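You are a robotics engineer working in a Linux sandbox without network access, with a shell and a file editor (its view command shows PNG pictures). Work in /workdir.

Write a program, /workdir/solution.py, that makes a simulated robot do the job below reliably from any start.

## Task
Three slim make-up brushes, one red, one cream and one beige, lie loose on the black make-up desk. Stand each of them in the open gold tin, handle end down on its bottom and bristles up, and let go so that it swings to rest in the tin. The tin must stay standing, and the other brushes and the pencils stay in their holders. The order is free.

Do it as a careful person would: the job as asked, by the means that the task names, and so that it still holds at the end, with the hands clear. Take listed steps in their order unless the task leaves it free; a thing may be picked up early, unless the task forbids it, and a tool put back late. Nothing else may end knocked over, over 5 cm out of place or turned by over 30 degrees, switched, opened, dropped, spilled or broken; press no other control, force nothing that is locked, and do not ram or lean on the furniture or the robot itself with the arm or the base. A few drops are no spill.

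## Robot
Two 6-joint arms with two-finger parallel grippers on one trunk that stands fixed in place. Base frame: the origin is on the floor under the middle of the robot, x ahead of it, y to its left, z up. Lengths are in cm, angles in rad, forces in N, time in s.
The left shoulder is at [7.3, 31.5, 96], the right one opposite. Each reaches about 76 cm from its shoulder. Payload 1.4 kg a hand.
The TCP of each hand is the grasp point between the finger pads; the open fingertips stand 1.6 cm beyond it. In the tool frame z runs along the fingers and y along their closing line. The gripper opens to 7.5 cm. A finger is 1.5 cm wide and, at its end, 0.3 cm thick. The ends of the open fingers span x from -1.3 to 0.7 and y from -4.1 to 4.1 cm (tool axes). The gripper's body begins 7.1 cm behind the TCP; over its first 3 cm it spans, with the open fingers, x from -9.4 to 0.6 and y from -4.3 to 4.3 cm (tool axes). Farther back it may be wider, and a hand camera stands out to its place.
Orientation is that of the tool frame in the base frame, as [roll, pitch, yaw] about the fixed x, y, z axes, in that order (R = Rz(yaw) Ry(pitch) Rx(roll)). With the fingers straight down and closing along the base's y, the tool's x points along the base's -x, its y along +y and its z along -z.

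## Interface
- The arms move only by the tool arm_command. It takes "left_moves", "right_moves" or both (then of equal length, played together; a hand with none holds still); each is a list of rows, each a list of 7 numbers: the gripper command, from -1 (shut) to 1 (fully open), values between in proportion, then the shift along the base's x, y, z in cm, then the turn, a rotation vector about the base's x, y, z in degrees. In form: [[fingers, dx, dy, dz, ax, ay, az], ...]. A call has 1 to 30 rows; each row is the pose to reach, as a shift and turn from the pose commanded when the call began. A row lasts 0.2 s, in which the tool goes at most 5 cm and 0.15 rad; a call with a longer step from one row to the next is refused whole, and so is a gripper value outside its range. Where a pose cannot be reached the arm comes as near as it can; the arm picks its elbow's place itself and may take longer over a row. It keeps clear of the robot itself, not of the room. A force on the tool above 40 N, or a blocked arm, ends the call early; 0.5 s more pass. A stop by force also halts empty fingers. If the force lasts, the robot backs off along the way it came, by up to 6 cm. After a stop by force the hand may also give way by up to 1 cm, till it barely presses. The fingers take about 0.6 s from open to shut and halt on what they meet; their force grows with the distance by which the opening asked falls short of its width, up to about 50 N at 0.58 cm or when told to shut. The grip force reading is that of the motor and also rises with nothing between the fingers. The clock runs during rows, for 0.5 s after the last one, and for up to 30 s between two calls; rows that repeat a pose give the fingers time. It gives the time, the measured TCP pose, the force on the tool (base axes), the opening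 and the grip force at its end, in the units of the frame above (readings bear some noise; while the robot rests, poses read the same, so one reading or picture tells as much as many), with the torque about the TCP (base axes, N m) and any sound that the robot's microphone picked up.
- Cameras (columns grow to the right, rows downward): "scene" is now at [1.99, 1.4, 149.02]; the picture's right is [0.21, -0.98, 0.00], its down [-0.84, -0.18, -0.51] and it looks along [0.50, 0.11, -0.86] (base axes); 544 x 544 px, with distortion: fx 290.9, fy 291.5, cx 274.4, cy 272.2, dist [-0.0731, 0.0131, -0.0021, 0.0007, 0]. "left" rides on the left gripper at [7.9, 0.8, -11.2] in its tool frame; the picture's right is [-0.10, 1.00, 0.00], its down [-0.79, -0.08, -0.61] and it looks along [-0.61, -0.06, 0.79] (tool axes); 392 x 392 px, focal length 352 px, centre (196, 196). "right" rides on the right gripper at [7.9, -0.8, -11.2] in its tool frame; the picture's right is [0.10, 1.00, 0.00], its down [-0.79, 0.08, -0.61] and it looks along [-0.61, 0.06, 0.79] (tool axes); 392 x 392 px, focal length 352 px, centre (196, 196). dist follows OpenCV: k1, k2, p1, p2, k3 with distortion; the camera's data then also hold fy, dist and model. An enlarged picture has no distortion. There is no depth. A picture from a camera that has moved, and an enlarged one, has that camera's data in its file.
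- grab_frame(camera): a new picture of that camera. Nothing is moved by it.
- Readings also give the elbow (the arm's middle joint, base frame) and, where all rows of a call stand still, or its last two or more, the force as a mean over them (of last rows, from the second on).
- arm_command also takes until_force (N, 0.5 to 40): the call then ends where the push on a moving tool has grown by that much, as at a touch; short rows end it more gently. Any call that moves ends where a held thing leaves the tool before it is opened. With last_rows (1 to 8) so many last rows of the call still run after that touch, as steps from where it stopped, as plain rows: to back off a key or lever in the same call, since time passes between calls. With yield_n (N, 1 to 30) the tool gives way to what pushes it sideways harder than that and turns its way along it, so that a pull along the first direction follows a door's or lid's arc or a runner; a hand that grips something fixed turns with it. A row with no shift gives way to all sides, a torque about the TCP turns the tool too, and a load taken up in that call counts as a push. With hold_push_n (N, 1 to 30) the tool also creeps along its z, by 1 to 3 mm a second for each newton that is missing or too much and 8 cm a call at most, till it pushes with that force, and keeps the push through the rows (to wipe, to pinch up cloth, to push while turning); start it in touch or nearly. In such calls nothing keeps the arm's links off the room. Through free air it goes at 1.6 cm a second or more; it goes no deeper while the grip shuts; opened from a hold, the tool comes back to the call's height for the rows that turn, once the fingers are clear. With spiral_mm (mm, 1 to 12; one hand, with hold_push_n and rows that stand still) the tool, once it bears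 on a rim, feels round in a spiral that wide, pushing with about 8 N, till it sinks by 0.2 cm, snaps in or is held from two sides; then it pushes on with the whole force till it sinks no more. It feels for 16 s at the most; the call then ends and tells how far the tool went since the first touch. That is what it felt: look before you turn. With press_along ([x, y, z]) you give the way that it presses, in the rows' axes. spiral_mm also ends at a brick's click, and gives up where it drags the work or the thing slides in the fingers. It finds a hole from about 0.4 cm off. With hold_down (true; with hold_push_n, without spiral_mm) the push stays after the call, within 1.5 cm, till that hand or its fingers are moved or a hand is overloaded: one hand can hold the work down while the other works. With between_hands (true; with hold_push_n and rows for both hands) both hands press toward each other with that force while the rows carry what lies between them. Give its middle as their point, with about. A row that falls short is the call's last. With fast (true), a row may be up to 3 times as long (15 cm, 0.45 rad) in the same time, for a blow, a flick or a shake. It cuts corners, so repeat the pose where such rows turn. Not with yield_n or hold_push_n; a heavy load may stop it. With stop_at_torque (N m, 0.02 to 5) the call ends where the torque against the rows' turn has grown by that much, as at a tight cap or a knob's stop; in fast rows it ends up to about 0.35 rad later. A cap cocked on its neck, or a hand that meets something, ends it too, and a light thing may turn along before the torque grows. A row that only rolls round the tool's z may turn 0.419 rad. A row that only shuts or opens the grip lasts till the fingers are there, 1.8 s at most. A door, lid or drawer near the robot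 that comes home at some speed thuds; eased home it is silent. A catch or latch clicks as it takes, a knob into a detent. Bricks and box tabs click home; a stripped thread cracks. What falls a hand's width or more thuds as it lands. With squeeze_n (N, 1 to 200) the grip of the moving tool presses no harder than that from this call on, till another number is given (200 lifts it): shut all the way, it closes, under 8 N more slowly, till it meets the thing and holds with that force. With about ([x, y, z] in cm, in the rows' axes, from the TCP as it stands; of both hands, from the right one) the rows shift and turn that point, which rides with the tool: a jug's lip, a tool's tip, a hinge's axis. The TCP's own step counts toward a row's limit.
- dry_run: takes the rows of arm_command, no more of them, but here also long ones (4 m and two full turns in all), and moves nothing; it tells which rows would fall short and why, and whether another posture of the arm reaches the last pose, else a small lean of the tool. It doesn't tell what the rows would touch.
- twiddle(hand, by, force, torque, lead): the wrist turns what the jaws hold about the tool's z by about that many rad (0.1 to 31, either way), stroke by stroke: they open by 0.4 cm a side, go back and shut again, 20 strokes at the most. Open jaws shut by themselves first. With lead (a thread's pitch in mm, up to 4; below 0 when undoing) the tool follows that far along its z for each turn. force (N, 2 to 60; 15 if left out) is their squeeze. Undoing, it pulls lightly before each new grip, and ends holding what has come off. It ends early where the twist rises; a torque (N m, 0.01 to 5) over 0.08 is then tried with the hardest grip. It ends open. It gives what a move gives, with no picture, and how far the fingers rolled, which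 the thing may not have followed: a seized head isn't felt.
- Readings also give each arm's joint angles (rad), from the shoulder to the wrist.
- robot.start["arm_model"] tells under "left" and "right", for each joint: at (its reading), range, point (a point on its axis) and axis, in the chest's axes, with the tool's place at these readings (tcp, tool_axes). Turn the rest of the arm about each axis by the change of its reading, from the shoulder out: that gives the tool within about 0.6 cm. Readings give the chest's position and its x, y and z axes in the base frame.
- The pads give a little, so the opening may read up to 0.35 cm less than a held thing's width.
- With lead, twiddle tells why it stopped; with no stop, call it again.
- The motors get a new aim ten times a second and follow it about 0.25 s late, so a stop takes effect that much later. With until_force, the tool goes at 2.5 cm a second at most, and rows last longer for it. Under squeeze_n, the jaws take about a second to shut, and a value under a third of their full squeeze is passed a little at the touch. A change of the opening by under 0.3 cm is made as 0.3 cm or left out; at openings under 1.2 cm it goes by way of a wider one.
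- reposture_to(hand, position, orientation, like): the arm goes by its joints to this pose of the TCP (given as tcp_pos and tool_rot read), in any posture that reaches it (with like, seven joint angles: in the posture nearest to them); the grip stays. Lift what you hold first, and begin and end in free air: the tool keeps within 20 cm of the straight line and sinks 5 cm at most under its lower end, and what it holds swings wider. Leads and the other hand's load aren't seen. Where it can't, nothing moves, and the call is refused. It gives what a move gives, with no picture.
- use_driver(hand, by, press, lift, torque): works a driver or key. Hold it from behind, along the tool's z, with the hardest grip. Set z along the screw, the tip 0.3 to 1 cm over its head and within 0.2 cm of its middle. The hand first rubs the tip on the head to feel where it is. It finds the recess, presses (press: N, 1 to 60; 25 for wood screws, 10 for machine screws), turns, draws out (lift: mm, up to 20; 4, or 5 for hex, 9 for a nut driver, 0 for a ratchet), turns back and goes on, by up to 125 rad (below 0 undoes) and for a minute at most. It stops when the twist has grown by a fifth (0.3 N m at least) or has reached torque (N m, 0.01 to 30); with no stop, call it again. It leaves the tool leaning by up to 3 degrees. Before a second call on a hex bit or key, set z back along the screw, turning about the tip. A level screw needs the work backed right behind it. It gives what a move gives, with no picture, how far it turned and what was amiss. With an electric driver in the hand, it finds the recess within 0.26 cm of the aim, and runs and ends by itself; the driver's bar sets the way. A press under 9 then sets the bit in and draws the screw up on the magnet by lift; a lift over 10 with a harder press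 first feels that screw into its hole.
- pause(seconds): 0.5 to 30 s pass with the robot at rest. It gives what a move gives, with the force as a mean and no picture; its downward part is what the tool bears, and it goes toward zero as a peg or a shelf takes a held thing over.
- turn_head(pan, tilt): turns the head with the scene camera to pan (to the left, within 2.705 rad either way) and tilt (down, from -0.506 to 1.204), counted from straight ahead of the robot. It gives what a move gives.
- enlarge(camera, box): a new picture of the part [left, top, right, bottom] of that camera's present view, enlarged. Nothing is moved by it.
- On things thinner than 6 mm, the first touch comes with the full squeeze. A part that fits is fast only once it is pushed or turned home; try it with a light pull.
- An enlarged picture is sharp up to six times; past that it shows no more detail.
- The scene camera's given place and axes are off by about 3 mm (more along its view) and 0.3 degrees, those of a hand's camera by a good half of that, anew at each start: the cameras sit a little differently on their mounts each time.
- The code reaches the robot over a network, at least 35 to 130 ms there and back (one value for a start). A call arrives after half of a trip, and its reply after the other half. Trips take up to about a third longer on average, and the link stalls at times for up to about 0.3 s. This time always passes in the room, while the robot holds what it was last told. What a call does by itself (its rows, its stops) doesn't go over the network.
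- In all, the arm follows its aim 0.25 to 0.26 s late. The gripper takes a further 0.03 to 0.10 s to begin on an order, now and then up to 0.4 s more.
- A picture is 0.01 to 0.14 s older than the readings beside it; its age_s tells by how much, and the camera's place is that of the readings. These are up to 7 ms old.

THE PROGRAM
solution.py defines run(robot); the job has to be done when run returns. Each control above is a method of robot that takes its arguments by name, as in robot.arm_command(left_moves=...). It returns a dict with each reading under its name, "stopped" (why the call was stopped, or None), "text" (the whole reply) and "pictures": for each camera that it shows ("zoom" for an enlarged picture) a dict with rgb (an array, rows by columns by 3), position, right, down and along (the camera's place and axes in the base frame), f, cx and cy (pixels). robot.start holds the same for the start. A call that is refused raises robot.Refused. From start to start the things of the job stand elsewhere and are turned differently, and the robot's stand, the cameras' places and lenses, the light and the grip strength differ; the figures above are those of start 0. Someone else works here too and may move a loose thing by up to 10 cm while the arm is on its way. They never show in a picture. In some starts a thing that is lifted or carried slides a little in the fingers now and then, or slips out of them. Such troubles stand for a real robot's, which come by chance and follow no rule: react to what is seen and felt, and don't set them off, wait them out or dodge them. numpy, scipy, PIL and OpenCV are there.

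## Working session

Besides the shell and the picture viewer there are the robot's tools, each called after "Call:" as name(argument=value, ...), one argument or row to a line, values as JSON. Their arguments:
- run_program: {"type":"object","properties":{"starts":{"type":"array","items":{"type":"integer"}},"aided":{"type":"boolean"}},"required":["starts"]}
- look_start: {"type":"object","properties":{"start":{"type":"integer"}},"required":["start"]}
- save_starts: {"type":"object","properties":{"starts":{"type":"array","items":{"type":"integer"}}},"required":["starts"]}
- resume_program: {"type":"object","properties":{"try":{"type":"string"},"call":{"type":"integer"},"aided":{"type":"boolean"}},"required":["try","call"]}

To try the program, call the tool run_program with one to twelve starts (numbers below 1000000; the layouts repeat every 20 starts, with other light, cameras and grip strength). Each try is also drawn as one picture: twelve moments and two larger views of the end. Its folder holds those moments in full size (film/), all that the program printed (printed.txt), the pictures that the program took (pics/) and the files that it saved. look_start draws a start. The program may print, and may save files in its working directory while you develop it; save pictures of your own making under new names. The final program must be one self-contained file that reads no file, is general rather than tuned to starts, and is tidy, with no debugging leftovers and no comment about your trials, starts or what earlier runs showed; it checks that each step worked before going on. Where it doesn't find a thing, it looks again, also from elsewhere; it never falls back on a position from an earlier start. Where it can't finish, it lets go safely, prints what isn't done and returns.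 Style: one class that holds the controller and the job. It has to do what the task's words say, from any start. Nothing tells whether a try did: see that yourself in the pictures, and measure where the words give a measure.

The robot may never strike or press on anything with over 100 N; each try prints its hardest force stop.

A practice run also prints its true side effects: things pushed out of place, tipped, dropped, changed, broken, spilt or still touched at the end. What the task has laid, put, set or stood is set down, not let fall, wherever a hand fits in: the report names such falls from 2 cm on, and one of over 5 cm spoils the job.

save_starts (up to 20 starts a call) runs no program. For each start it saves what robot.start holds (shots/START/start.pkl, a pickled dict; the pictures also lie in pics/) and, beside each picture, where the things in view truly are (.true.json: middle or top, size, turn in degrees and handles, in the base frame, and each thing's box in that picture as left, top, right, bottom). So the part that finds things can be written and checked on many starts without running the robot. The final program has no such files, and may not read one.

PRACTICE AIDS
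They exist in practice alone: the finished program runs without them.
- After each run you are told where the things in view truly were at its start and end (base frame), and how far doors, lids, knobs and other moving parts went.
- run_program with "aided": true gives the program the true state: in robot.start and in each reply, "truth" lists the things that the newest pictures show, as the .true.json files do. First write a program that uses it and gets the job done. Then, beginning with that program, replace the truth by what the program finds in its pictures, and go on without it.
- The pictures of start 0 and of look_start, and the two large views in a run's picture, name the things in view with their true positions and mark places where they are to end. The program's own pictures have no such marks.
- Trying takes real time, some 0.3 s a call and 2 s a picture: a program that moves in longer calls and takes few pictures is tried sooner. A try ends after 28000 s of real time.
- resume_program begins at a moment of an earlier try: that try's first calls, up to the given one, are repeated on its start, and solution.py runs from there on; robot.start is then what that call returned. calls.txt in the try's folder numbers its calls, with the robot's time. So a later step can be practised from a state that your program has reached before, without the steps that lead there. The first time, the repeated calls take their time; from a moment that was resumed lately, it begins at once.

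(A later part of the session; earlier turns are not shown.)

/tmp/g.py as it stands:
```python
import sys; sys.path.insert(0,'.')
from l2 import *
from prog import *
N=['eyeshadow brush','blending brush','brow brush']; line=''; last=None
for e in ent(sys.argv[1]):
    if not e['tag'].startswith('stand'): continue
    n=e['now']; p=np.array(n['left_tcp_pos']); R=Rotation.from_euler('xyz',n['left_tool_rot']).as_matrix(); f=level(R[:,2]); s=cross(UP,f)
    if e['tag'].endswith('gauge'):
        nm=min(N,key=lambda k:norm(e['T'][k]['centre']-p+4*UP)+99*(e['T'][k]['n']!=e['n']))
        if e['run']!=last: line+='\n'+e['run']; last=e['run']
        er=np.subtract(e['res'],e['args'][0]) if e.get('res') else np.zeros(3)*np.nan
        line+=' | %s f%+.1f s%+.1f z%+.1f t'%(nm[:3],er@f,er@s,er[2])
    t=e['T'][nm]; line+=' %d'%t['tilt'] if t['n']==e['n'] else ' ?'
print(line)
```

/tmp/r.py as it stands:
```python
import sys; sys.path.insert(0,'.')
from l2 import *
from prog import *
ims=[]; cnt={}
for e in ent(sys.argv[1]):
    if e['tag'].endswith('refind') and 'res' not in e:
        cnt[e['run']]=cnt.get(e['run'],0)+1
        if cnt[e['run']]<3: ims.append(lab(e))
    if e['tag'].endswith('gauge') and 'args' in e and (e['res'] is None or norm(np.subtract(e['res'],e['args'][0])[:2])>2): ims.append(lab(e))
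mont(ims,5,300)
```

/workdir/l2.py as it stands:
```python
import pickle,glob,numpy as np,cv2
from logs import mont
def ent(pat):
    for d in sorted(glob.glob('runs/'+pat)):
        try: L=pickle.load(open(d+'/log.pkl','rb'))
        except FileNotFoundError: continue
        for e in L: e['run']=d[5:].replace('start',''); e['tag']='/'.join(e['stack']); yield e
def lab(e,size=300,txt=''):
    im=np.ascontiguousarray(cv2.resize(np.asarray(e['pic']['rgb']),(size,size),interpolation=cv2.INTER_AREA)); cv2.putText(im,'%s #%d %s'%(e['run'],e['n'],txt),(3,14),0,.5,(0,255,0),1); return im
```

Call:
run_program(
  starts=[40,41,46,49,50,57],
  aided=true,
)

```text
start 40: the program ran to its end; ended at 229 s after 207 calls; force stops 0; side effects: none; picture: runs/009_start40/film.png
truly, at the start (base frame, cm): blending brush middle [51.1, 24.2, 74.5], turned 0.0 degrees; gold tin top [66.0, 13.8, 74.4], turned 48.0 degrees; brow brush middle [52.0, 4.0, 74.5], turned 0.0 degrees; eyeshadow brush middle [44.6, 13.4, 74.5], turned 0.0 degrees; foundation cap middle [44.9, -14.1, 83.0], turned 8.0 degrees; foundation bottle middle [44.9, -14.1, 78.3], turned 8.0 degrees; perfume cap middle [41.2, -19.2, 78.6], turned 20.0 degrees; perfume bottle middle [41.2, -19.2, 75.9], turned 20.0 degrees; face mist bottle middle [45.4, -25.6, 79.9], turned -8.0 degrees; kabuki brush middle [51.2, -21.7, 77.5], turned 0.0 degrees; lash glue box middle [56.8, -15.5, 75.0], turned 5.0 degrees; powder brush middle [66.0, -0.7, 82.7], turned 2.0 degrees; blotting paper pack middle [48.4, -30.4, 74.2], turned 28.0 degrees; body balm jar lid middle [56.3, 45.4, 80.5], turned 0.0 degrees; powder compact lid middle [44.1, -34.2, 75.4], turned to -0.0 degrees (shut 0.0,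 open 125.0); powder compact middle [44.1, -34.2, 74.5], turned 10.0 degrees
truly, at the end (base frame, cm): blending brush middle [68.2, 12.4, 82.4], turned 40.0 degrees; gold tin top [66.5, 13.9, 74.4], turned 47.0 degrees; brow brush middle [68.6, 14.3, 82.0], turned 83.0 degrees; eyeshadow brush middle [68.4, 13.3, 81.9], turned 92.0 degrees; string light button middle [6.1, 47.2, 109.2], slid to -0.0 (shut 0.0, open 0.3); face mist pump middle [45.4, -25.6, 87.3], slid to -0.0 (shut 0.0, open 0.5); perfume cap middle [41.2, -19.2, 78.6], turned 20.0 degrees; face mist bottle middle [45.4, -25.6, 79.9], turned -8.0 degrees; foundation cap middle [44.9, -14.1, 83.0], turned 8.0 degrees; perfume bottle middle [41.2, -19.2, 75.9], turned 20.0 degrees; blush brush middle [49.3, 63.2, 82.7], turned -1.0 degrees; powder compact lid middle [44.1, -34.2, 75.4], turned to -0.0 degrees (shut 0.0, open 125.0); powder compact middle [44.1, -34.2, 74.5], turned 10.0 degrees; foundation bottle middle [44.9, -14.1, 78.3], turned 8.0 degrees; kabuki brush middle [51.2, -21.7, 77.5], turned 0.0 degrees; blotting paper pack middle [48.4, -30.4, 74.2], turned 28.0 degrees
truly, parts that move: powder compact lid turns from 0 (shut) to 125 (open) degrees: -0 at the start, -0 to -0 on the way, -0 at the end; face mist pump slides from 0 (shut) to 5 (open) mm: -0 at the start, -0 to -0 on the way, -0 at the end; string light button slides from 0 (shut) to 3 (open) mm: -0 at the start, -0 to -0 on the way, -0 at the end; bulb mirror button slides from 0 (shut) to 3 (open) mm: -0 at the start, -0 to -0 on the way, -0 at the end; far tower top drawer slides from 0 (shut) to 270 (open) mm: 0 at the start, 0 to 0 on the way, 0 at the end
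Setback: the brush is not under the hand.
All three brushes stand in the tin.

start 41: the program ran to its end; ended at 286 s after 249 calls; force stops 0; side effects: none; picture: runs/009_start41/film.png
truly, at the start (base frame, cm): blending brush middle [51.1, 24.2, 74.5], turned 0.0 degrees; gold tin top [65.2, 12.0, 74.4], turned 162.0 degrees; brow brush middle [52.0, 4.0, 74.5], turned 0.0 degrees; eyeshadow brush middle [44.6, 13.4, 74.5], turned 0.0 degrees; foundation cap middle [44.9, -14.1, 83.0], turned 8.0 degrees; foundation bottle middle [44.9, -14.1, 78.3], turned 8.0 degrees; perfume cap middle [41.2, -19.2, 78.6], turned 20.0 degrees; perfume bottle middle [41.2, -19.2, 75.9], turned 20.0 degrees; body balm jar lid middle [56.3, 45.4, 80.5], turned 0.0 degrees; body balm jar middle [56.3, 45.4, 77.6], turned 0.0 degrees; face mist bottle middle [45.4, -25.6, 79.9], turned -8.0 degrees; kabuki brush middle [51.2, -21.7, 77.5], turned 0.0 degrees; powder tin middle [65.2, 12.0, 78.1], turned 162.0 degrees; lash glue box middle [56.8, -15.5, 75.0], turned 5.0 degrees; contour brush middle [55.6, 58.5, 82.2], turned 2.0 degrees; powder brush middle [66.0, -0.7, 82.7], turned 2.0 degrees
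truly, at the end (base frame, cm): blending brush middle [67.4, 11.3, 82.3], turned 80.0 degrees; gold tin top [65.3, 12.0, 74.4], turned 162.0 degrees; brow brush middle [66.7, 10.6, 81.9], turned 70.0 degrees; eyeshadow brush middle [67.3, 12.4, 82.1], turned 100.0 degrees; string light button middle [6.1, 47.2, 109.2], slid to -0.0 (shut 0.0, open 0.3); face mist pump middle [45.4, -25.6, 87.3], slid to -0.0 (shut 0.0, open 0.5); perfume cap middle [41.2, -19.2, 78.6], turned 20.0 degrees; face mist bottle middle [45.4, -25.6, 79.9], turned -8.0 degrees; foundation cap middle [44.9, -14.1, 83.0], turned 8.0 degrees; perfume bottle middle [41.2, -19.2, 75.9], turned 20.0 degrees; blush brush middle [49.3, 63.2, 82.7], turned -1.0 degrees; powder compact lid middle [44.1, -34.2, 75.4], turned to -0.0 degrees (shut 0.0, open 125.0); powder compact middle [44.1, -34.2, 74.5], turned 10.0 degrees; foundation bottle middle [44.9, -14.1, 78.3], turned 8.0 degrees; blotting paper pack middle [48.4, -30.4, 74.2], turned 28.0 degrees; kabuki brush middle [51.2, -21.7, 77.5], turned 0.0 degrees
truly, parts that move: string light button slides from 0 (shut) to 3 (open) mm: -0 at the start, -0 to -0 on the way, -0 at the end; powder compact lid turns from 0 (shut) to 125 (open) degrees: -0 at the start, -0 to -0 on the way, -0 at the end; bulb mirror button slides from 0 (shut) to 3 (open) mm: -0 at the start, -0 to -0 on the way, -0 at the end; far tower top drawer slides from 0 (shut) to 270 (open) mm: 0 at the start, 0 to 0 on the way, 0 at the end; face mist pump slides from 0 (shut) to 5 (open) mm: -0 at the start, -0 to -0 on the way, -0 at the end
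Setback: the brush is not under the hand.
Setback: the brush does not lie where it was seen.
Setback: the brush slipped out of the fingers.
All three brushes stand in the tin.

start 46: the program ran to its end; ended at 225 s after 198 calls; force stops 0; side effects: none; picture: runs/009_start46/film.png
truly, at the start (base frame, cm): blending brush middle [46.1, 24.2, 74.5], turned 0.0 degrees; gold tin top [53.4, 13.8, 74.4], turned -46.0 degrees; brow brush middle [47.0, 4.0, 74.5], turned 0.0 degrees; eyeshadow brush middle [39.6, 13.4, 74.5], turned 0.0 degrees; foundation cap middle [39.9, -14.1, 83.0], turned 8.0 degrees; foundation bottle middle [39.9, -14.1, 78.3], turned 8.0 degrees; perfume cap middle [36.2, -19.2, 78.6], turned 20.0 degrees; face mist pump middle [40.4, -25.6, 87.3], slid to -0.0 (shut 0.0, open 0.5); perfume bottle middle [36.2, -19.2, 75.9], turned 20.0 degrees; face mist bottle middle [40.4, -25.6, 79.9], turned -8.0 degrees; kabuki brush middle [46.2, -21.7, 77.5], turned 0.0 degrees; lash glue box middle [51.8, -15.5, 75.0], turned 5.0 degrees; lipstick cap middle [48.8, -26.1, 79.4], turned 0.0 degrees; mascara wand middle [52.2, -26.0, 81.9], turned 0.0 degrees; powder brush middle [61.0, -0.7, 82.7], turned 2.0 degrees; mascara wand middle [52.3, -28.8, 81.4], turned 0.0 degrees
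truly, at the end (base frame, cm): blending brush middle [56.3, 13.4, 82.6], turned 118.0 degrees; brow brush middle [54.9, 12.0, 81.8], turned 109.0 degrees; eyeshadow brush middle [55.6, 12.7, 81.9], turned 72.0 degrees; face mist pump middle [40.4, -25.6, 87.3], slid to -0.0 (shut 0.0, open 0.5); perfume cap middle [36.2, -19.2, 78.6], turned 20.0 degrees; face mist bottle middle [40.4, -25.6, 79.9], turned -8.0 degrees; foundation cap middle [39.9, -14.1, 83.0], turned 8.0 degrees; blush brush middle [44.3, 63.2, 82.7], turned -1.0 degrees; perfume bottle middle [36.2, -19.2, 75.9], turned 20.0 degrees; powder compact lid middle [39.1, -34.2, 75.4], turned to -0.0 degrees (shut 0.0, open 125.0); powder compact middle [39.1, -34.2, 74.5], turned 10.0 degrees; foundation bottle middle [39.9, -14.1, 78.3], turned 8.0 degrees; kabuki brush middle [46.2, -21.7, 77.5], turned 0.0 degrees; lipstick cap middle [48.8, -26.1, 79.4], turned 0.0 degrees; contour brush middle [50.6, 58.5, 82.2], turned 2.0 degrees; mascara wand middle [52.2, -26.0, 81.9], turned 0.0 degrees
truly, parts that move: face mist pump slides from 0 (shut) to 5 (open) mm: -0 at the start, -0 to -0 on the way, -0 at the end; powder compact lid turns from 0 (shut) to 125 (open) degrees: -0 at the start, -0 to -0 on the way, -0 at the end; bulb mirror button slides from 0 (shut) to 3 (open) mm: -0 at the start, -0 to -0 on the way, -0 at the end; far tower top drawer slides from 0 (shut) to 270 (open) mm: 0 at the start, 0 to 0 on the way, 0 at the end
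All three brushes stand in the tin.

start 49: the program ran to its end; ended at 195 s after 184 calls; force stops 0; side effects: none; picture: runs/009_start49/film.png
truly, at the start (base frame, cm): blending brush middle [51.1, 24.2, 74.5], turned 0.0 degrees; gold tin top [65.1, 15.0, 74.4], turned -120.0 degrees; brow brush middle [52.0, 4.0, 74.5], turned 0.0 degrees; eyeshadow brush middle [44.6, 13.4, 74.5], turned 0.0 degrees; foundation cap middle [44.9, -14.1, 83.0], turned 8.0 degrees; perfume cap middle [41.2, -19.2, 78.6], turned 20.0 degrees; foundation bottle middle [44.9, -14.1, 78.3], turned 8.0 degrees; face mist pump middle [45.4, -25.6, 87.3], slid to -0.0 (shut 0.0, open 0.5); perfume bottle middle [41.2, -19.2, 75.9], turned 20.0 degrees; face mist bottle middle [45.4, -25.6, 79.9], turned -8.0 degrees; string light button middle [6.1, 47.2, 109.2], slid to -0.0 (shut 0.0, open 0.3); kabuki brush middle [51.2, -21.7, 77.5], turned 0.0 degrees; lipstick cap middle [53.8, -26.1, 79.4], turned 0.0 degrees; lash glue box middle [56.8, -15.5, 75.0], turned 5.0 degrees; powder compact lid middle [44.1, -34.2, 75.4], turned to -0.0 degrees (shut 0.0, open 125.0); blotting paper pack middle [48.4, -30.4, 74.2], turned 28.0 degrees
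truly, at the end (base frame, cm): blending brush middle [67.5, 15.5, 82.6], turned 79.0 degrees; gold tin top [65.2, 15.0, 74.4], turned -120.0 degrees; brow brush middle [66.7, 13.7, 81.8], turned 82.0 degrees; eyeshadow brush middle [67.2, 14.6, 81.9], turned 83.0 degrees; string light button middle [6.1, 47.2, 109.2], slid to -0.0 (shut 0.0, open 0.3); face mist pump middle [45.4, -25.6, 87.3], slid to -0.0 (shut 0.0, open 0.5); perfume cap middle [41.2, -19.2, 78.6], turned 20.0 degrees; face mist bottle middle [45.4, -25.6, 79.9], turned -8.0 degrees; foundation cap middle [44.9, -14.1, 83.0], turned 8.0 degrees; perfume bottle middle [41.2, -19.2, 75.9], turned 20.0 degrees; blush brush middle [49.3, 63.2, 82.7], turned -1.0 degrees; powder compact lid middle [44.1, -34.2, 75.4], turned to -0.0 degrees (shut 0.0, open 125.0); powder compact middle [44.1, -34.2, 74.5], turned 10.0 degrees; foundation bottle middle [44.9, -14.1, 78.3], turned 8.0 degrees; blotting paper pack middle [48.4, -30.4, 74.2], turned 28.0 degrees; kabuki brush middle [51.2, -21.7, 77.5], turned 0.0 degrees
truly, parts that move: face mist pump slides from 0 (shut) to 5 (open) mm: -0 at the start, -0 to -0 on the way, -0 at the end; string light button slides from 0 (shut) to 3 (open) mm: -0 at the start, -0 to -0 on the way, -0 at the end; powder compact lid turns from 0 (shut) to 125 (open) degrees: -0 at the start, -0 to -0 on the way, -0 at the end; eyeshadow palette lid turns from 0 (shut) to 125 (open) degrees: -0 at the start, -0 to -0 on the way, -0 at the end; bulb mirror button slides from 0 (shut) to 3 (open) mm: -0 at the start, -0 to -0 on the way, -0 at the end; far tower top drawer slides from 0 (shut) to 270 (open) mm: 0 at the start, 0 to 0 on the way, 0 at the end
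All three brushes stand in the tin.

start 50: the program ran to its end; ended at 196 s after 181 calls; force stops 0; side effects: none; picture: runs/009_start50/film.png
truly, at the start (base frame, cm): blending brush middle [46.1, 24.2, 74.5], turned 0.0 degrees; gold tin top [56.3, 29.0, 74.4], turned -151.0 degrees; brow brush middle [47.0, 4.0, 74.5], turned 0.0 degrees; eyeshadow brush middle [39.6, 13.4, 74.5], turned 0.0 degrees; foundation cap middle [39.9, -14.1, 83.0], turned 8.0 degrees; foundation bottle middle [39.9, -14.1, 78.3], turned 8.0 degrees; perfume cap middle [36.2, -19.2, 78.6], turned 20.0 degrees; perfume bottle middle [36.2, -19.2, 75.9], turned 20.0 degrees; body balm jar lid middle [51.3, 45.4, 80.5], turned 0.0 degrees; face mist bottle middle [40.4, -25.6, 79.9], turned -8.0 degrees; powder tin middle [56.3, 29.0, 78.1], turned -151.0 degrees; kabuki brush middle [46.2, -21.7, 77.5], turned 0.0 degrees; powder brush middle [61.0, -0.7, 82.7], turned 2.0 degrees; string light button middle [1.1, 47.2, 109.2], slid to -0.0 (shut 0.0, open 0.3); cheek brush middle [64.4, -1.0, 81.2], turned 0.0 degrees; blotting paper pack middle [43.4, -30.4, 74.2], turned 28.0 degrees
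truly, at the end (base frame, cm): blending brush middle [58.9, 30.3, 82.5], turned 94.0 degrees; gold tin top [56.8, 29.1, 74.4], turned -152.0 degrees; brow brush middle [58.6, 28.3, 81.8], turned 145.0 degrees; eyeshadow brush middle [58.8, 29.3, 81.9], turned 99.0 degrees; face mist pump middle [40.4, -25.6, 87.3], slid to -0.0 (shut 0.0, open 0.5); string light button middle [1.1, 47.2, 109.2], slid to -0.0 (shut 0.0, open 0.3); perfume cap middle [36.2, -19.2, 78.6], turned 20.0 degrees; face mist bottle middle [40.4, -25.6, 79.9], turned -8.0 degrees; foundation cap middle [39.9, -14.1, 83.0], turned 8.0 degrees; blush brush middle [44.3, 63.2, 82.7], turned -1.0 degrees; perfume bottle middle [36.2, -19.2, 75.9], turned 20.0 degrees; powder compact lid middle [39.1, -34.2, 75.4], turned to -0.0 degrees (shut 0.0, open 125.0); powder compact middle [39.1, -34.2, 74.5], turned 10.0 degrees; foundation bottle middle [39.9, -14.1, 78.3], turned 8.0 degrees; kabuki brush middle [46.2, -21.7, 77.5], turned 0.0 degrees; contour brush middle [50.6, 58.5, 82.2], turned 2.0 degrees
truly, parts that move: string light button slides from 0 (shut) to 3 (open) mm: -0 at the start, -0 to -0 on the way, -0 at the end; powder compact lid turns from 0 (shut) to 125 (open) degrees: -0 at the start, -0 to -0 on the way, -0 at the end; eyeshadow palette lid turns from 0 (shut) to 125 (open) degrees: -0 at the start, -0 to -0 on the way, -0 at the end; bulb mirror button slides from 0 (shut) to 3 (open) mm: -0 at the start, -0 to -0 on the way, -0 at the end; face mist pump slides from 0 (shut) to 5 (open) mm: -0 at the start, -0 to -0 on the way, -0 at the end
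All three brushes stand in the tin.

start 57: the program ran to its end; ended at 257 s after 224 calls; force stops 0; side effects: none; picture: runs/009_start57/film.png
truly, at the start (base frame, cm): blending brush middle [46.1, 19.2, 74.5], turned 0.0 degrees; gold tin top [53.3, 8.1, 74.4], turned -89.0 degrees; brow brush middle [47.0, -1.0, 74.5], turned 0.0 degrees; eyeshadow brush middle [39.6, 8.4, 74.5], turned 0.0 degrees; foundation cap middle [39.9, -19.1, 83.0], turned 8.0 degrees; foundation bottle middle [39.9, -19.1, 78.3], turned 8.0 degrees; perfume cap middle [36.2, -24.2, 78.6], turned 20.0 degrees; perfume bottle middle [36.2, -24.2, 75.9], turned 20.0 degrees; body balm jar lid middle [51.3, 40.4, 80.5], turned 0.0 degrees; powder tin middle [53.3, 8.1, 78.1], turned -89.0 degrees; face mist bottle middle [40.4, -30.6, 79.9], turned -8.0 degrees; kabuki brush middle [46.2, -26.7, 77.5], turned 0.0 degrees; body balm jar middle [51.3, 40.4, 77.6], turned 0.0 degrees; lash glue box middle [51.8, -20.5, 75.0], turned 5.0 degrees; string light button middle [1.1, 42.2, 109.2], slid to -0.0 (shut 0.0, open 0.3); contour brush middle [50.6, 53.5, 82.2], turned 2.0 degrees
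truly, at the end (base frame, cm): blending brush middle [56.0, 8.2, 82.5], turned 68.0 degrees; brow brush middle [55.1, 6.5, 81.9], turned 111.0 degrees; eyeshadow brush middle [55.6, 7.3, 81.8], turned 82.0 degrees; face mist pump middle [40.4, -30.6, 87.3], slid to -0.0 (shut 0.0, open 0.5); foundation cap middle [39.9, -19.1, 83.0], turned 8.0 degrees; perfume cap middle [36.2, -24.2, 78.6], turned 20.0 degrees; blush brush middle [44.3, 58.2, 82.7], turned -1.0 degrees; string light button middle [1.1, 42.2, 109.2], slid to -0.0 (shut 0.0, open 0.3); face mist bottle middle [40.4, -30.6, 79.9], turned -8.0 degrees; perfume bottle middle [36.2, -24.2, 75.9], turned 20.0 degrees; foundation bottle middle [39.9, -19.1, 78.3], turned 8.0 degrees; powder compact lid middle [39.1, -39.2, 75.4], turned to -0.0 degrees (shut 0.0, open 125.0); contour brush middle [50.6, 53.5, 82.2], turned 2.0 degrees; fan brush middle [50.1, 59.2, 83.4], turned -2.0 degrees; kabuki brush middle [46.2, -26.7, 77.5], turned 0.0 degrees; eyeshadow palette lid middle [33.1, 66.3, 75.4], turned to -0.0 degrees (shut 0.0, open 125.0)
truly, parts that move: string light button slides from 0 (shut) to 3 (open) mm: -0 at the start, -0 to -0 on the way, -0 at the end; eyeshadow palette lid turns from 0 (shut) to 125 (open) degrees: -0 at the start, -0 to -0 on the way, -0 at the end; powder compact lid turns from 0 (shut) to 125 (open) degrees: -0 at the start, -0 to -0 on the way, -0 at the end; bulb mirror button slides from 0 (shut) to 3 (open) mm: -0 at the start, -0 to -0 on the way, -0 at the end; far tower top drawer slides from 0 (shut) to 270 (open) mm: 0 at the start, 0 to 0 on the way, 0 at the end; face mist pump slides from 0 (shut) to 5 (open) mm: -0 at the start, -0 to -0 on the way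, -0 at the end
Setback: the brush is not under the hand.
All three brushes stand in the tin.
```

```bash
cd /workdir && python /tmp/g.py '009*'; for d in runs/009*; do grep -h '^< profile_shift' $d/out.txt | awk '{printf "%s ",$3}'; echo; done; grep -B14 -m1 'slipped' runs/009_start41/out.txt | cut -c1-170; grep -A12 -m1 'slipped' runs/009_start41/out.txt | grep zoom | cut -c1-170; python /tmp/r.py '009*'
```

```text
009_40 | eye f+nan s+nan z+nan t 11 | eye f+0.6 s+0.2 z-2.3 t 11 11 11 12 12 11 | bro f+nan s+nan z+nan t 11 | bro f+0.4 s+0.2 z-2.1 t 11 13 13 12 12 12 | ble f+nan s+nan z+nan t 14 | ble f-0.1 s+0.1 z-1.4 t 14 14 14 15 15 14
009_41 | ble f+nan s+nan z+nan t 11 | ble f-0.4 s+0.1 z-0.3 t 11 12 12 12 12 11 | eye f+nan s+nan z+nan t 10 | eye f-0.1 s+0.0 z-0.1 t 10 11 11 11 11 11 | bro f+nan s+nan z+nan t 10 | bro f-0.1 s+0.1 z-0.4 t 10 11 11 11 11 10
009_46 | eye f+nan s+nan z+nan t 10 | eye f+0.2 s+0.2 z-2.2 t 10 11 11 11 11 11 | ble f+nan s+nan z+nan t 12 | ble f-0.3 s+0.4 z-2.2 t 12 14 14 14 14 13 | bro f+nan s+nan z+nan t 12 | bro f-0.2 s+0.4 z-2.2 t 12 13 13 13 13 13
009_49 | eye f+nan s+nan z+nan t 9 | eye f-1.3 s+0.5 z-0.4 t 9 11 11 11 11 11 | ble f+nan s+nan z+nan t 9 | ble f-1.0 s+0.4 z-0.2 t 9 10 10 10 10 9 | bro f+nan s+nan z+nan t 8 | bro f-0.8 s+0.4 z-0.3 t 8 9 9 9 9 9
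009_50 | eye f+nan s+nan z+nan t 12 | eye f-1.1 s-1.2 z-1.9 t 12 13 13 13 13 13 | ble f+nan s+nan z+nan t 12 | ble f-1.0 s-1.1 z-1.7 t 12 13 13 14 14 13 | bro f+nan s+nan z+nan t 12 | bro f-1.0 s-1.1 z-1.7 t 12 14 14 14 14 13
009_57 | eye f+nan s+nan z+nan t 9 | eye f-0.2 s-1.0 z+0.5 t 9 11 11 11 11 11 | ble f+nan s+nan z+nan t 8 | ble f-0.2 s-1.0 z+0.5 t 8 11 11 11 11 10 | bro f+nan s+nan z+nan t 8 | bro f+0.1 s-1.0 z+0.3 t 8 10 10 10 10 9
0.0 -0.05 0.0 -0.02 0.0 0.0 
0.0 -0.02 0.0 0.02 0.02 0.02 
-0.02 -0.02 0.02 0.0 0.0 0.02 
0.0 0.0 -0.05 -0.05 0.0 0.02 
-0.02 0.0 0.0 0.0 0.0 0.02 
0.05 0.02 0.05 0.0 0.05 0.0 
> refind {'butt': [52.09, 11.85, 74.5], 'way': [0.01, 1.0, 0.0]} 1.0
  #160 left pick/refind [('ble', [67.4, 11.3, 82.3], 31), ('gol', [65.3, 12.0, 74.4], None), ('bro', [52.0, 4.0, 74.5], 90), ('eye', [67.3, 12.3, 82.1], 28), ('pow', [65.
< refind {'butt': [51.99, 11.55, 74.5], 'way': [0.0, 1.0, 0.0]}  0.0s
  #161 186.8 left 2 [52.2, 8.36, 76.8] [0.1, 0.3, 2.4] 4.03  
  #162 187.8 left 2 [52.18, 8.33, 76.13] [-2.3, 2.0, 2.3] 4.03  
  #163 188.7 left 2 [52.2, 8.31, 75.74] [1.1, 0.8, 1.4] 4.03  
  #164 189.7 left 2 [52.19, 8.31, 75.69] [-3.1, 1.9, 3.4] 4.03  
< lower True lag 1.28 [52.19  7.57 74.84]
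LAGS pick True [0.85 0.69 0.82 1.28]
> refind {'butt': [51.99, 11.55, 74.5], 'way': [0.0, 1.0, 0.0]} 1.0
  #165 left pick/refind [('ble', [67.4, 11.3, 82.3], 31), ('gol', [65.3, 12.0, 74.4], None), ('bro', [52.0, 4.0, 74.5], 90), ('eye', [67.3, 12.3, 82.1], 28), ('pow', [65.
< refind {'butt': [51.95, 11.33, 74.5], 'way': [0.02, 1.0, 0.0]}  0.0s
  #166 190.8 left 1 [52.29, 8.26, 75.69] [-5.0, 1.7, 3.3] 0.81  
  #167 192.2 left 4 [51.86, 8.44, 78.94] [-3.0, 1.0, -2.2] 0.18  
! pick RuntimeError('the brush slipped out of the fingers')
  #172 zoom survey [('ble', [67.4, 11.3, 82.3], 31), ('gol', [65.3, 12.0, 74.4], None), ('bro', [51.9, 4.6, 74.5], 90), ('eye', [67.3, 12.3, 82.1], 28)]
  #173 zoom survey [('ble', [67.4, 11.3, 82.3], 31), ('gol', [65.3, 12.0, 74.4], None), ('bro', [51.9, 4.6, 74.5], 90), ('eye', [67.3, 12.3, 82.1], 28)]
```

View /workdir/my/m.png

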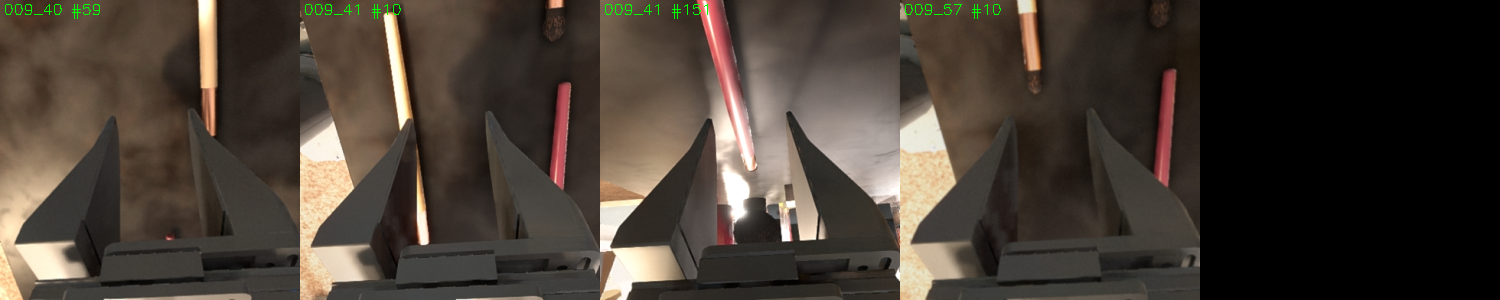

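```bash
cd /workdir && wc -l src/*.py && cat src/a_head.py src/b_geom.py
```

```text
   54 src/a_head.py
   60 src/b_geom.py
  313 src/c_vision.py
  117 src/d_arm.py
  188 src/e_plan.py
  357 src/f_job.py
 1089 total
"""Stand the three loose make-up brushes in the open gold tin, bristles up.

Lengths are in cm and, unless said otherwise, in the robot's base frame. A brush's "shaft" is
its handle with the metal ferrule; the dark bristles hardly show against the desk.
"""
from contextlib import suppress
from itertools import chain, islice, product
from types import SimpleNamespace

import cv2
import numpy as np
from numpy.linalg import norm
from scipy import ndimage
from scipy.spatial.transform import Rotation

UP = np.array([0.0, 0.0, 1.0])

DESK_Z = 74.0
BRUSHES = 3
BRUSH_RADIUS = 0.5
BUTT_RADIUS = 0.3
SHAFT = 16.1
FERRULE = 3.0
BRISTLES = 1.6
TIN_RADIUS = 3.1
TIN_HEIGHT = 8.2
TIN_FLOOR = 0.4
TALLEST = 21.0

# The part of the desk's plane that the arms can work in.
AREA_LOW = np.array([24.0, -24.0])
AREA_HIGH = np.array([78.0, 54.0])
AREA_MIDDLE = np.array([49.0, 14.0, DESK_Z])
MAP_STEP = 0.15
PROFILE_STEP = 0.025

FULL_OPENING = 7.5
OPENINGS = (4.0, 2.6)
RELEASE_OPENING = 2.6
PINCH = np.array([-0.4, 0.0, 1.05])  # where the fingertips hold a brush, in the tool's frame
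HAND_VIEW_ROWS = 300  # below these rows a hand's camera sees only its gripper
PARK = {"left": np.array([25.0, 50.0, 101.0]), "right": np.array([24.0, -28.0, 100.0])}
LOOKOUT = {"left": np.array([36.0, 32.0, 104.0]), "right": np.array([34.0, -6.0, 104.0])}
FINGERS_DOWN = np.diag([-1.0, 1.0, -1.0])
HOVER = 7.0
OVER_RIM = TIN_HEIGHT + 2.5
LEAN = 9.0  # degrees; a brush that is let go then swings away from the hand
AMPLE = 3.0

# Where butts go on the tin's floor, in turn: ahead of its middle, and to the left of it.
FOOTINGS = ((-1.1, 0.0), (-0.9, 1.2), (-0.9, -1.2))
ROUNDS = 20
PATIENCE = 6  # setbacks in a row before giving up


# ---------------------------------------------------------------- geometry

def unit(vector):
    return np.asarray(vector, float) / norm(vector)


def cross(a, b):
    return np.array([a[1] * b[2] - a[2] * b[1], a[2] * b[0] - a[0] * b[2],
                     a[0] * b[1] - a[1] * b[0]])


def level(vector):
    """The horizontal unit vector that points the same way."""
    return unit([vector[0], vector[1], 0.0])


def bearing(degrees):
    """Horizontal unit vectors at these angles from the x axis."""
    angle = np.radians(degrees)
    return np.stack([np.cos(angle), np.sin(angle), np.zeros_like(angle)], -1)


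def spin(axis, angle):
    x, y, z = axis
    skew = np.array([[0, -z, y], [z, 0, -x], [-y, x, 0]])
    return np.eye(3) + np.sin(angle) * skew + (1 - np.cos(angle)) * skew @ skew


def angle_about(axis, a, b):
    return np.arctan2(axis @ cross(a, b), a @ b - (a @ axis) * (b @ axis))


def turn_between(axes, new_axes):
    return Rotation.from_matrix(new_axes @ axes.T).as_rotvec()


def segment_distance(points, a, b):
    share = np.clip((points - a) @ (b - a) / ((b - a) @ (b - a)), 0, 1)
    return norm(points - a - share[..., None] * (b - a), axis=-1)


def grid(low, high, step, z):
    """Points of a horizontal rectangle, x by rows and y by columns."""
    x, y = np.meshgrid(np.arange(low[0], high[0], step), np.arange(low[1], high[1], step),
                       indexing="ij")
    return np.stack([x, y, np.full_like(x, z)], -1)


def disc(diameter):
    size = int(diameter / MAP_STEP) | 1
    return cv2.getStructuringElement(cv2.MORPH_ELLIPSE, (size, size))


def read_map(desk_map, points):
    """Values of a map of the work area under these points."""
    cells = np.round((points[..., :2] - AREA_LOW) / MAP_STEP).astype(int)
    cells = np.clip(cells, 0, np.array(desk_map.shape) - 1)
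    return desk_map[cells[..., 0], cells[..., 1]]
```

```bash
cd /workdir && cat src/c_vision.py
```

```text
# ---------------------------------------------------------------- pictures

def make_view(picture):
    return SimpleNamespace(
        rgb=np.asarray(picture["rgb"], np.float32), eye=np.array(picture["position"], float),
        axes=np.array([picture["right"], picture["down"], picture["along"]], float),
        f=picture["f"], centre=np.array([picture["cx"], picture["cy"]]) - 0.5)


def realigned(view, seen, true):
    """The view, turned so that a landmark which it shows at one place is at its true one."""
    turn = Rotation.from_rotvec(cross(unit(seen - view.eye), unit(true - view.eye)))
    return SimpleNamespace(**{**vars(view), "axes": turn.apply(view.axes)})


def project(view, points):
    local = (np.asarray(points) - view.eye) @ view.axes.T
    return view.centre + view.f * local[..., :2] / np.maximum(local[..., 2:], 0.1)


def sample(view, points, image=None):
    """What the picture, or an image made from it, shows at a 2-D array of points."""
    pixels = project(view, points).astype(np.float32)
    return cv2.remap(view.rgb if image is None else image, pixels, None, cv2.INTER_LINEAR,
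                     borderMode=cv2.BORDER_REPLICATE)


def in_picture(view, points):
    pixels = project(view, points)
    return ((pixels > 0) & (pixels < np.array(view.rgb.shape[1::-1]) - 1)).all(-1)


def along_sight(eye, points, z):
    """Where the lines of sight through these points are at height z."""
    return eye + (points - eye) * (z - eye[2]) / (points[..., 2:] - eye[2])


def behind_tin(eye, points, tin, margin=0.4):
    """Whether these points fall within the tin's outline as seen from the eye."""
    hidden = np.zeros(points.shape[:-1], bool)
    for height in np.linspace(0, TIN_HEIGHT, 7):
        offset = along_sight(eye, points, DESK_Z + height) - tin
        hidden |= np.hypot(offset[..., 0], offset[..., 1]) < TIN_RADIUS + margin
    return hidden


def lightness(rgb):
    """Log brightness in red, where all three shafts stand out from the desk."""
    return np.log(rgb[..., 0] + 12)


def goldness(rgb):
    red, green, blue = np.moveaxis(cv2.GaussianBlur(rgb, (0, 0), 1.0), -1, 0)
    yellow = (np.minimum(red, green) - blue) / (red + 25)
    return np.clip(yellow / 0.36, 0, 1)


def tin_outline(eye, tin, margin):
    """Offsets from the tin's foot to points that far outside its outline."""
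    away = level(tin - eye)
    side = cross(UP, away)
    arc = np.linspace(0.25, np.pi - 0.25, 9)[:, None]
    heights = np.linspace(0.5, TIN_HEIGHT - 0.5, 9)[:, None] * UP
    wide, deep = TIN_RADIUS + margin, TIN_RADIUS + 1.3 * margin
    return np.vstack([wide * np.cos(arc) * side - deep * np.sin(arc) * away,
                      wide * np.cos(arc) * side + deep * np.sin(arc) * away + TIN_HEIGHT * UP,
                      heights + wide * side, heights - wide * side])


def find_tin(view, low=AREA_LOW, high=AREA_HIGH):
    """The foot of the upright tin within these bounds, or None, by its gold outline."""
    gold = goldness(view.rgb)
    feature = gold + 0.4 * lightness(view.rgb)
    tin = np.append((low + high) / 2, DESK_Z)
    for step, margin in ((0.6, 1.0), (0.2, 0.5), (0.06, 0.25)):
        places = grid(low, high, step, DESK_Z).reshape(-1, 1, 3)
        inner = places + tin_outline(view.eye, tin, -margin)
        outer = places + tin_outline(view.eye, tin, margin)
        edge = np.tanh(np.maximum(sample(view, inner, feature) - sample(view, outer, feature), 0)
                       / 0.6)
        body = sample(view, places + tin_outline(view.eye, tin, -1.0), gold)
        edge *= in_picture(view, outer)
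        score = edge.mean(1) * np.minimum(np.percentile(body, 35, axis=1) / 0.7, 1)
        tin = places[score.argmax(), 0]
        low, high = tin[:2] - 3 * step, tin[:2] + 3 * step
    find_tin.score = score.max()  # DEV
    return tin if score.max() > 0.5 else None


def strip(view, origin, way, side, stations, offsets):
    """Points and colours of a band along a line: offsets by rows, stations by columns."""
    points = origin + stations[None, :, None] * way + offsets[:, None, None] * side
    return points, sample(view, points)


def ridge(light, step):
    """How far each point of a strip outshines the ground on both sides, and that ground."""
    smooth = ndimage.uniform_filter1d(light, round(0.4 / step) | 1, axis=0, mode="nearest")
    rows = np.arange(len(light))
    ground = np.max([np.median([smooth[np.clip(rows + sign * round(gap / step), 0, rows[-1])]
                                for gap in (0.85, 1.1, 1.35)], 0) for sign in (-1, 1)], 0)
    return smooth - ground, ground


def trim_ends(lit, hidden, red, step):
    """Cut a bar at the steepest edge near each visible end, which leaves out the bristles."""
    slope = ndimage.gaussian_filter1d(red, 0.12 / step, order=1)
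    cut_off = ndimage.binary_dilation(hidden, np.ones(11))
    first, last = np.flatnonzero(lit)[[0, -1]]
    reach = round(2.1 / step)
    lit = lit.copy()
    if not cut_off[first]:
        lit[:first + slope[first:first + reach].argmax()] = False
    if not cut_off[last]:
        lit[last + 1 - slope[last:last - reach:-1].argmin():] = False
    return lit


def trace_shaft(view, a, b, normal=UP, slack=1.0, tin=None):
    """Follow the slim bright bar near the segment a-b, in the plane with this normal.

    Gives its two ends in the same order, whether each was seen to end there, and its colour
    and width from one to the other; or None.
    """
    step = 0.05
    middle, way, half = (a + b) / 2, unit(b - a), norm(b - a) / 2
    side = unit(cross(normal, way))
    stations = np.arange(-half, half, 0.2)
    offsets = np.arange(-slack - 1.5, slack + 1.5, step)
    points, colours = strip(view, middle, way, side, stations, offsets)
    response = np.clip(ridge(lightness(colours), step)[0], 0, 1.5) * in_picture(view, points)
    rows = np.flatnonzero(abs(offsets) <= slack)
    lines = np.array(list(product(rows, rows)))
    crossed = np.round(np.linspace(lines[:, 0], lines[:, 1], len(stations), axis=1)).astype(int)
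    first, last = offsets[lines[response[crossed, np.arange(len(stations))].sum(1).argmax()]]
    a, b = a + first * side, b + last * side

    stations, offsets = np.arange(-20, 20, step), np.arange(-32, 33) * step
    core, near = abs(offsets) < 0.22, abs(offsets) < 0.8
    for _ in range(3):
        middle, way, half = (a + b) / 2, unit(b - a), norm(b - a) / 2
        side = unit(cross(normal, way))
        points, colours = strip(view, middle, way, side, stations, offsets)
        contrast, ground = (x[len(offsets) // 2] for x in ridge(lightness(colours), step))
        line = points[len(offsets) // 2]
        hidden = ~in_picture(view, line)
        if tin is not None:
            hidden |= behind_tin(view.eye, line, tin)
        seed = (abs(stations) < half) & ~hidden & (contrast > 0.3)
        if seed.sum() * step < 3:
            return None
        lit = (ndimage.uniform_filter1d(contrast, 3)
               > np.clip(0.45 * np.median(contrast[seed]), 0.3, 0.6)) & ~hidden
        runs = ndimage.label(ndimage.binary_closing(lit | hidden, np.ones(9)))[0]
        if not (seed & lit).any():
            return None
        lit &= runs == np.bincount(runs[seed & lit]).argmax()
        if lit.sum() * step < 4.5:
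            return None
        lit = trim_ends(lit, hidden, colours[core, :, 0].mean(0), step)
        red = colours[near][:, lit, 0]
        halfway = (np.percentile(red, 80, axis=0) + np.exp(ground[lit]) - 12) / 2
        cover = np.clip((red - halfway) / (0.4 * halfway + 1) + 0.5, 1e-3, 1)
        fit = np.polyfit(stations[lit], offsets[near] @ cover / cover.sum(0), 1)
        a, b = (middle + s * way + np.polyval(fit, s) * side for s in stations[lit][[0, -1]])
    cut = ndimage.binary_dilation(hidden, np.ones(11))[lit][[0, -1]]
    return SimpleNamespace(
        ends=[a, b], seen=~cut, length=norm(b - a), contrast=np.median(contrast[lit]),
        stations=stations[lit] - stations[lit][0], widths=cover.sum(0) * step,
        colours=colours[core][:, lit].mean(0))


def ferrule_evidence(shaft, from_end):
    """How much an end looks like the ferrule: a change of colour, and no taper."""
    end = (from_end > 0.4) & (from_end < FERRULE - 0.5)
    next_to_it = (from_end > FERRULE + 0.5) & (from_end < FERRULE + 2)
    if not (end.any() and next_to_it.any()):
        return 0.0
    tone = np.log(shaft.colours + 12)
    change = np.median(tone[end], 0) - np.median(tone[next_to_it], 0)
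    girth = np.median(shaft.widths[next_to_it]) / np.percentile(shaft.widths, 85)
    return min(norm(change - change.mean()), 0.3) + 2 * girth


def as_brush(shaft):
    """The lying brush that a traced bar is, or None if it has another size or colour."""
    if shaft is None or not shaft.seen.any():
        return None
    red, green, blue = np.median(shaft.colours, 0)
    if not (0.55 < np.median(shaft.widths) < 1.35 and shaft.contrast > 0.5
            and red > 0.8 * max(green, blue)
            and (11.5 if shaft.seen.all() else 5) < shaft.length < SHAFT + BRISTLES + 1):
        return None
    a, b = shaft.ends
    if not shaft.seen.all():
        a, b = (a, a + SHAFT * unit(b - a)) if shaft.seen[0] else (b + SHAFT * unit(a - b), b)
    evidence = (ferrule_evidence(shaft, shaft.stations[-1] - shaft.stations)
                - ferrule_evidence(shaft, shaft.stations))
    butt, neck = (a, b) if evidence > 0 else (b, a)
    return SimpleNamespace(butt=butt, neck=neck, way=unit(butt - neck), red=green < 0.62 * red,
                           evidence=evidence, shaft=shaft,  # DEV
                           sure=bool(shaft.seen.all() and abs(evidence) > 0.15
                                     and shaft.length > SHAFT - 1.3))


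def find_butt(view, butt, top):
    """Where an upright brush that is expected along butt-top rests on the desk, or None."""
    sight, way = unit(butt - view.eye), unit(top - butt)
    shaft = trace_shaft(view, butt, top, unit(sight - (sight @ way) * way), slack=2.5)
    find_butt.shaft = shaft  # DEV
    if (shaft is None or not shaft.seen[0] or norm(shaft.ends[0] - butt) > 6
            or unit(shaft.ends[1] - shaft.ends[0]) @ way < 0.96
            or not 0.5 < np.median(shaft.widths) < 1.3):
        return None
    return along_sight(view.eye, shaft.ends[0], DESK_Z) + BUTT_RADIUS * level(sight)


def grip_profile(view, pose, hold):
    """Changes of brightness along the part of a held brush that lies between the fingers."""
    _, colours = strip(view, carried(pose, PINCH), -pose[1] @ hold.way, pose[1][:, 1],
                       np.arange(0, SHAFT + 1.4 - hold.along, PROFILE_STEP),
                       np.linspace(-0.25, 0.25, 9))
    return ndimage.gaussian_filter1d(lightness(colours.mean(0)), 3, order=1, mode="nearest")


def profile_shift(before, after):
    """How far the brush has moved along the hand's picture between two such profiles."""
    return (np.correlate(after, before, "full").argmax() - len(before) + 1) * PROFILE_STEP


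def behind_sheaf(eye, points, tin, lean):
    """Whether these points are seen where the brushes that stand in the tin show."""
    hidden = np.zeros(points.shape[:-1], bool)
    if lean is not None:
        for height, out, radius in ((10, 1.5, 3.5), (13, 3, 4.5), (16, 4, 5.5)):
            middle = tin + height * UP + out * lean
            hidden |= norm(along_sight(eye, points, middle[2]) - middle, axis=-1) < radius
    return hidden


def find_brushes(view, tin, lean):
    """The brushes that lie on the desk in this picture."""
    points = grid(AREA_LOW, AREA_HIGH, MAP_STEP, DESK_Z + BRUSH_RADIUS)
    light = cv2.GaussianBlur(lightness(sample(view, points)), (0, 0), 1.0)
    slim = cv2.morphologyEx(light, cv2.MORPH_TOPHAT, disc(1.8)) > 0.45
    slim &= in_picture(view, points) & ~behind_tin(view.eye, points, tin)
    slim &= ~behind_sheaf(view.eye, points, tin, lean)
    lines = cv2.HoughLinesP(slim.astype(np.uint8), 1, np.pi / 180, 25,
                            minLineLength=4.5 / MAP_STEP, maxLineGap=2)
    seeds = [] if lines is None else [(points[r0, c0], points[r1, c1])
                                      for c0, r0, c1, r1 in lines[:, 0]]
    traced, brushes = [], []
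    for a, b in sorted(seeds, key=lambda seed: -norm(seed[0] - seed[1])):
        if any(segment_distance(np.array([a, b]), *ends).max() < 1.0 for ends in traced):
            continue
        shaft = trace_shaft(view, a, b, slack=0.6, tin=tin)
        if shaft is None or any(segment_distance(np.array(shaft.ends), *ends).max() < 1.0
                                for ends in traced):
            continue
        traced.append(shaft.ends)
        brush = as_brush(shaft)
        if brush and on_bare_desk(view, brush):
            brushes.append(brush)
    return brushes


def edginess(colours):
    """Strength of sharp edges in a picture of the desk's plane at the scale of the maps."""
    tone = np.log(colours + 12)
    fine, coarse = (cv2.GaussianBlur(tone, (0, 0), sigma) for sigma in (1.0, 2.5))
    return abs(fine - coarse).max(-1)


def on_bare_desk(view, brush):
    """Whether the ground beside a bar is mostly the dark, plain desk top."""
    offsets = np.arange(-3.3, 3.31, MAP_STEP)
    _, colours = strip(view, brush.neck, brush.way, cross(UP, brush.way),
                       np.arange(0, SHAFT, MAP_STEP), offsets)
    light = lightness(colours)
    bare = (edginess(colours) < 0.06) & (light < np.median(light[abs(offsets) < 0.25]) - 0.4)
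    sides = [bare[sign * offsets > 1.7].mean() for sign in (-1, 1)]
    brush.sides = sides  # DEV
    return max(sides) > 0.6 and min(sides) > (0.25 if brush.sure else 0.75)


def map_clutter(view, tin, lying, lean):
    """Maps of where the picture shows no bare desk, and of how tall things there may be."""
    points = grid(AREA_LOW, AREA_HIGH, MAP_STEP, DESK_Z)
    colours = sample(view, points)
    known = behind_tin(view.eye, points, tin, 1.3) | behind_sheaf(view.eye, points, tin, lean)
    for brush in lying:
        known |= segment_distance(points, brush.butt, brush.neck - BRISTLES * brush.way) < 2.2
    light = np.log(colours.max(-1) + 12)
    busy = (edginess(colours) > 0.17) | (light > np.median(light) + 0.8)
    busy = cv2.morphologyEx((busy & ~known).astype(np.uint8), cv2.MORPH_CLOSE, disc(6.5))
    busy = cv2.morphologyEx(busy, cv2.MORPH_OPEN, disc(1.8))
    # The black side of a holder shows only as a dim patch below what it holds.
    dim = cv2.GaussianBlur(light, (0, 0), 3) < np.median(light) - 0.35
    dim &= norm(points - tin, axis=-1) > 2 * TIN_RADIUS
    above = [read_map(busy, along_sight(view.eye, points + z * UP, DESK_Z)) for z in (1, 3, 5)]
    busy |= np.any(above, 0) & dim
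    busy = (cv2.dilate(busy, disc(0.8)) > 0) & ~known
    # What shows across the near side of the map lies below the desk's front edge.
    front = np.flatnonzero(busy[:len(busy) // 4].mean(1) > 0.35).max(initial=0)
    front += round(2.5 / MAP_STEP)
    heights, standing = np.zeros(busy.shape, np.float32), busy.copy()
    busy[:front], standing[:front] = True, False
    for height in np.arange(1.5, TALLEST + 0.1, 1.5):
        heights[standing] = height
        standing &= read_map(busy, along_sight(view.eye, points + height * UP, DESK_Z))
    return busy, heights
```

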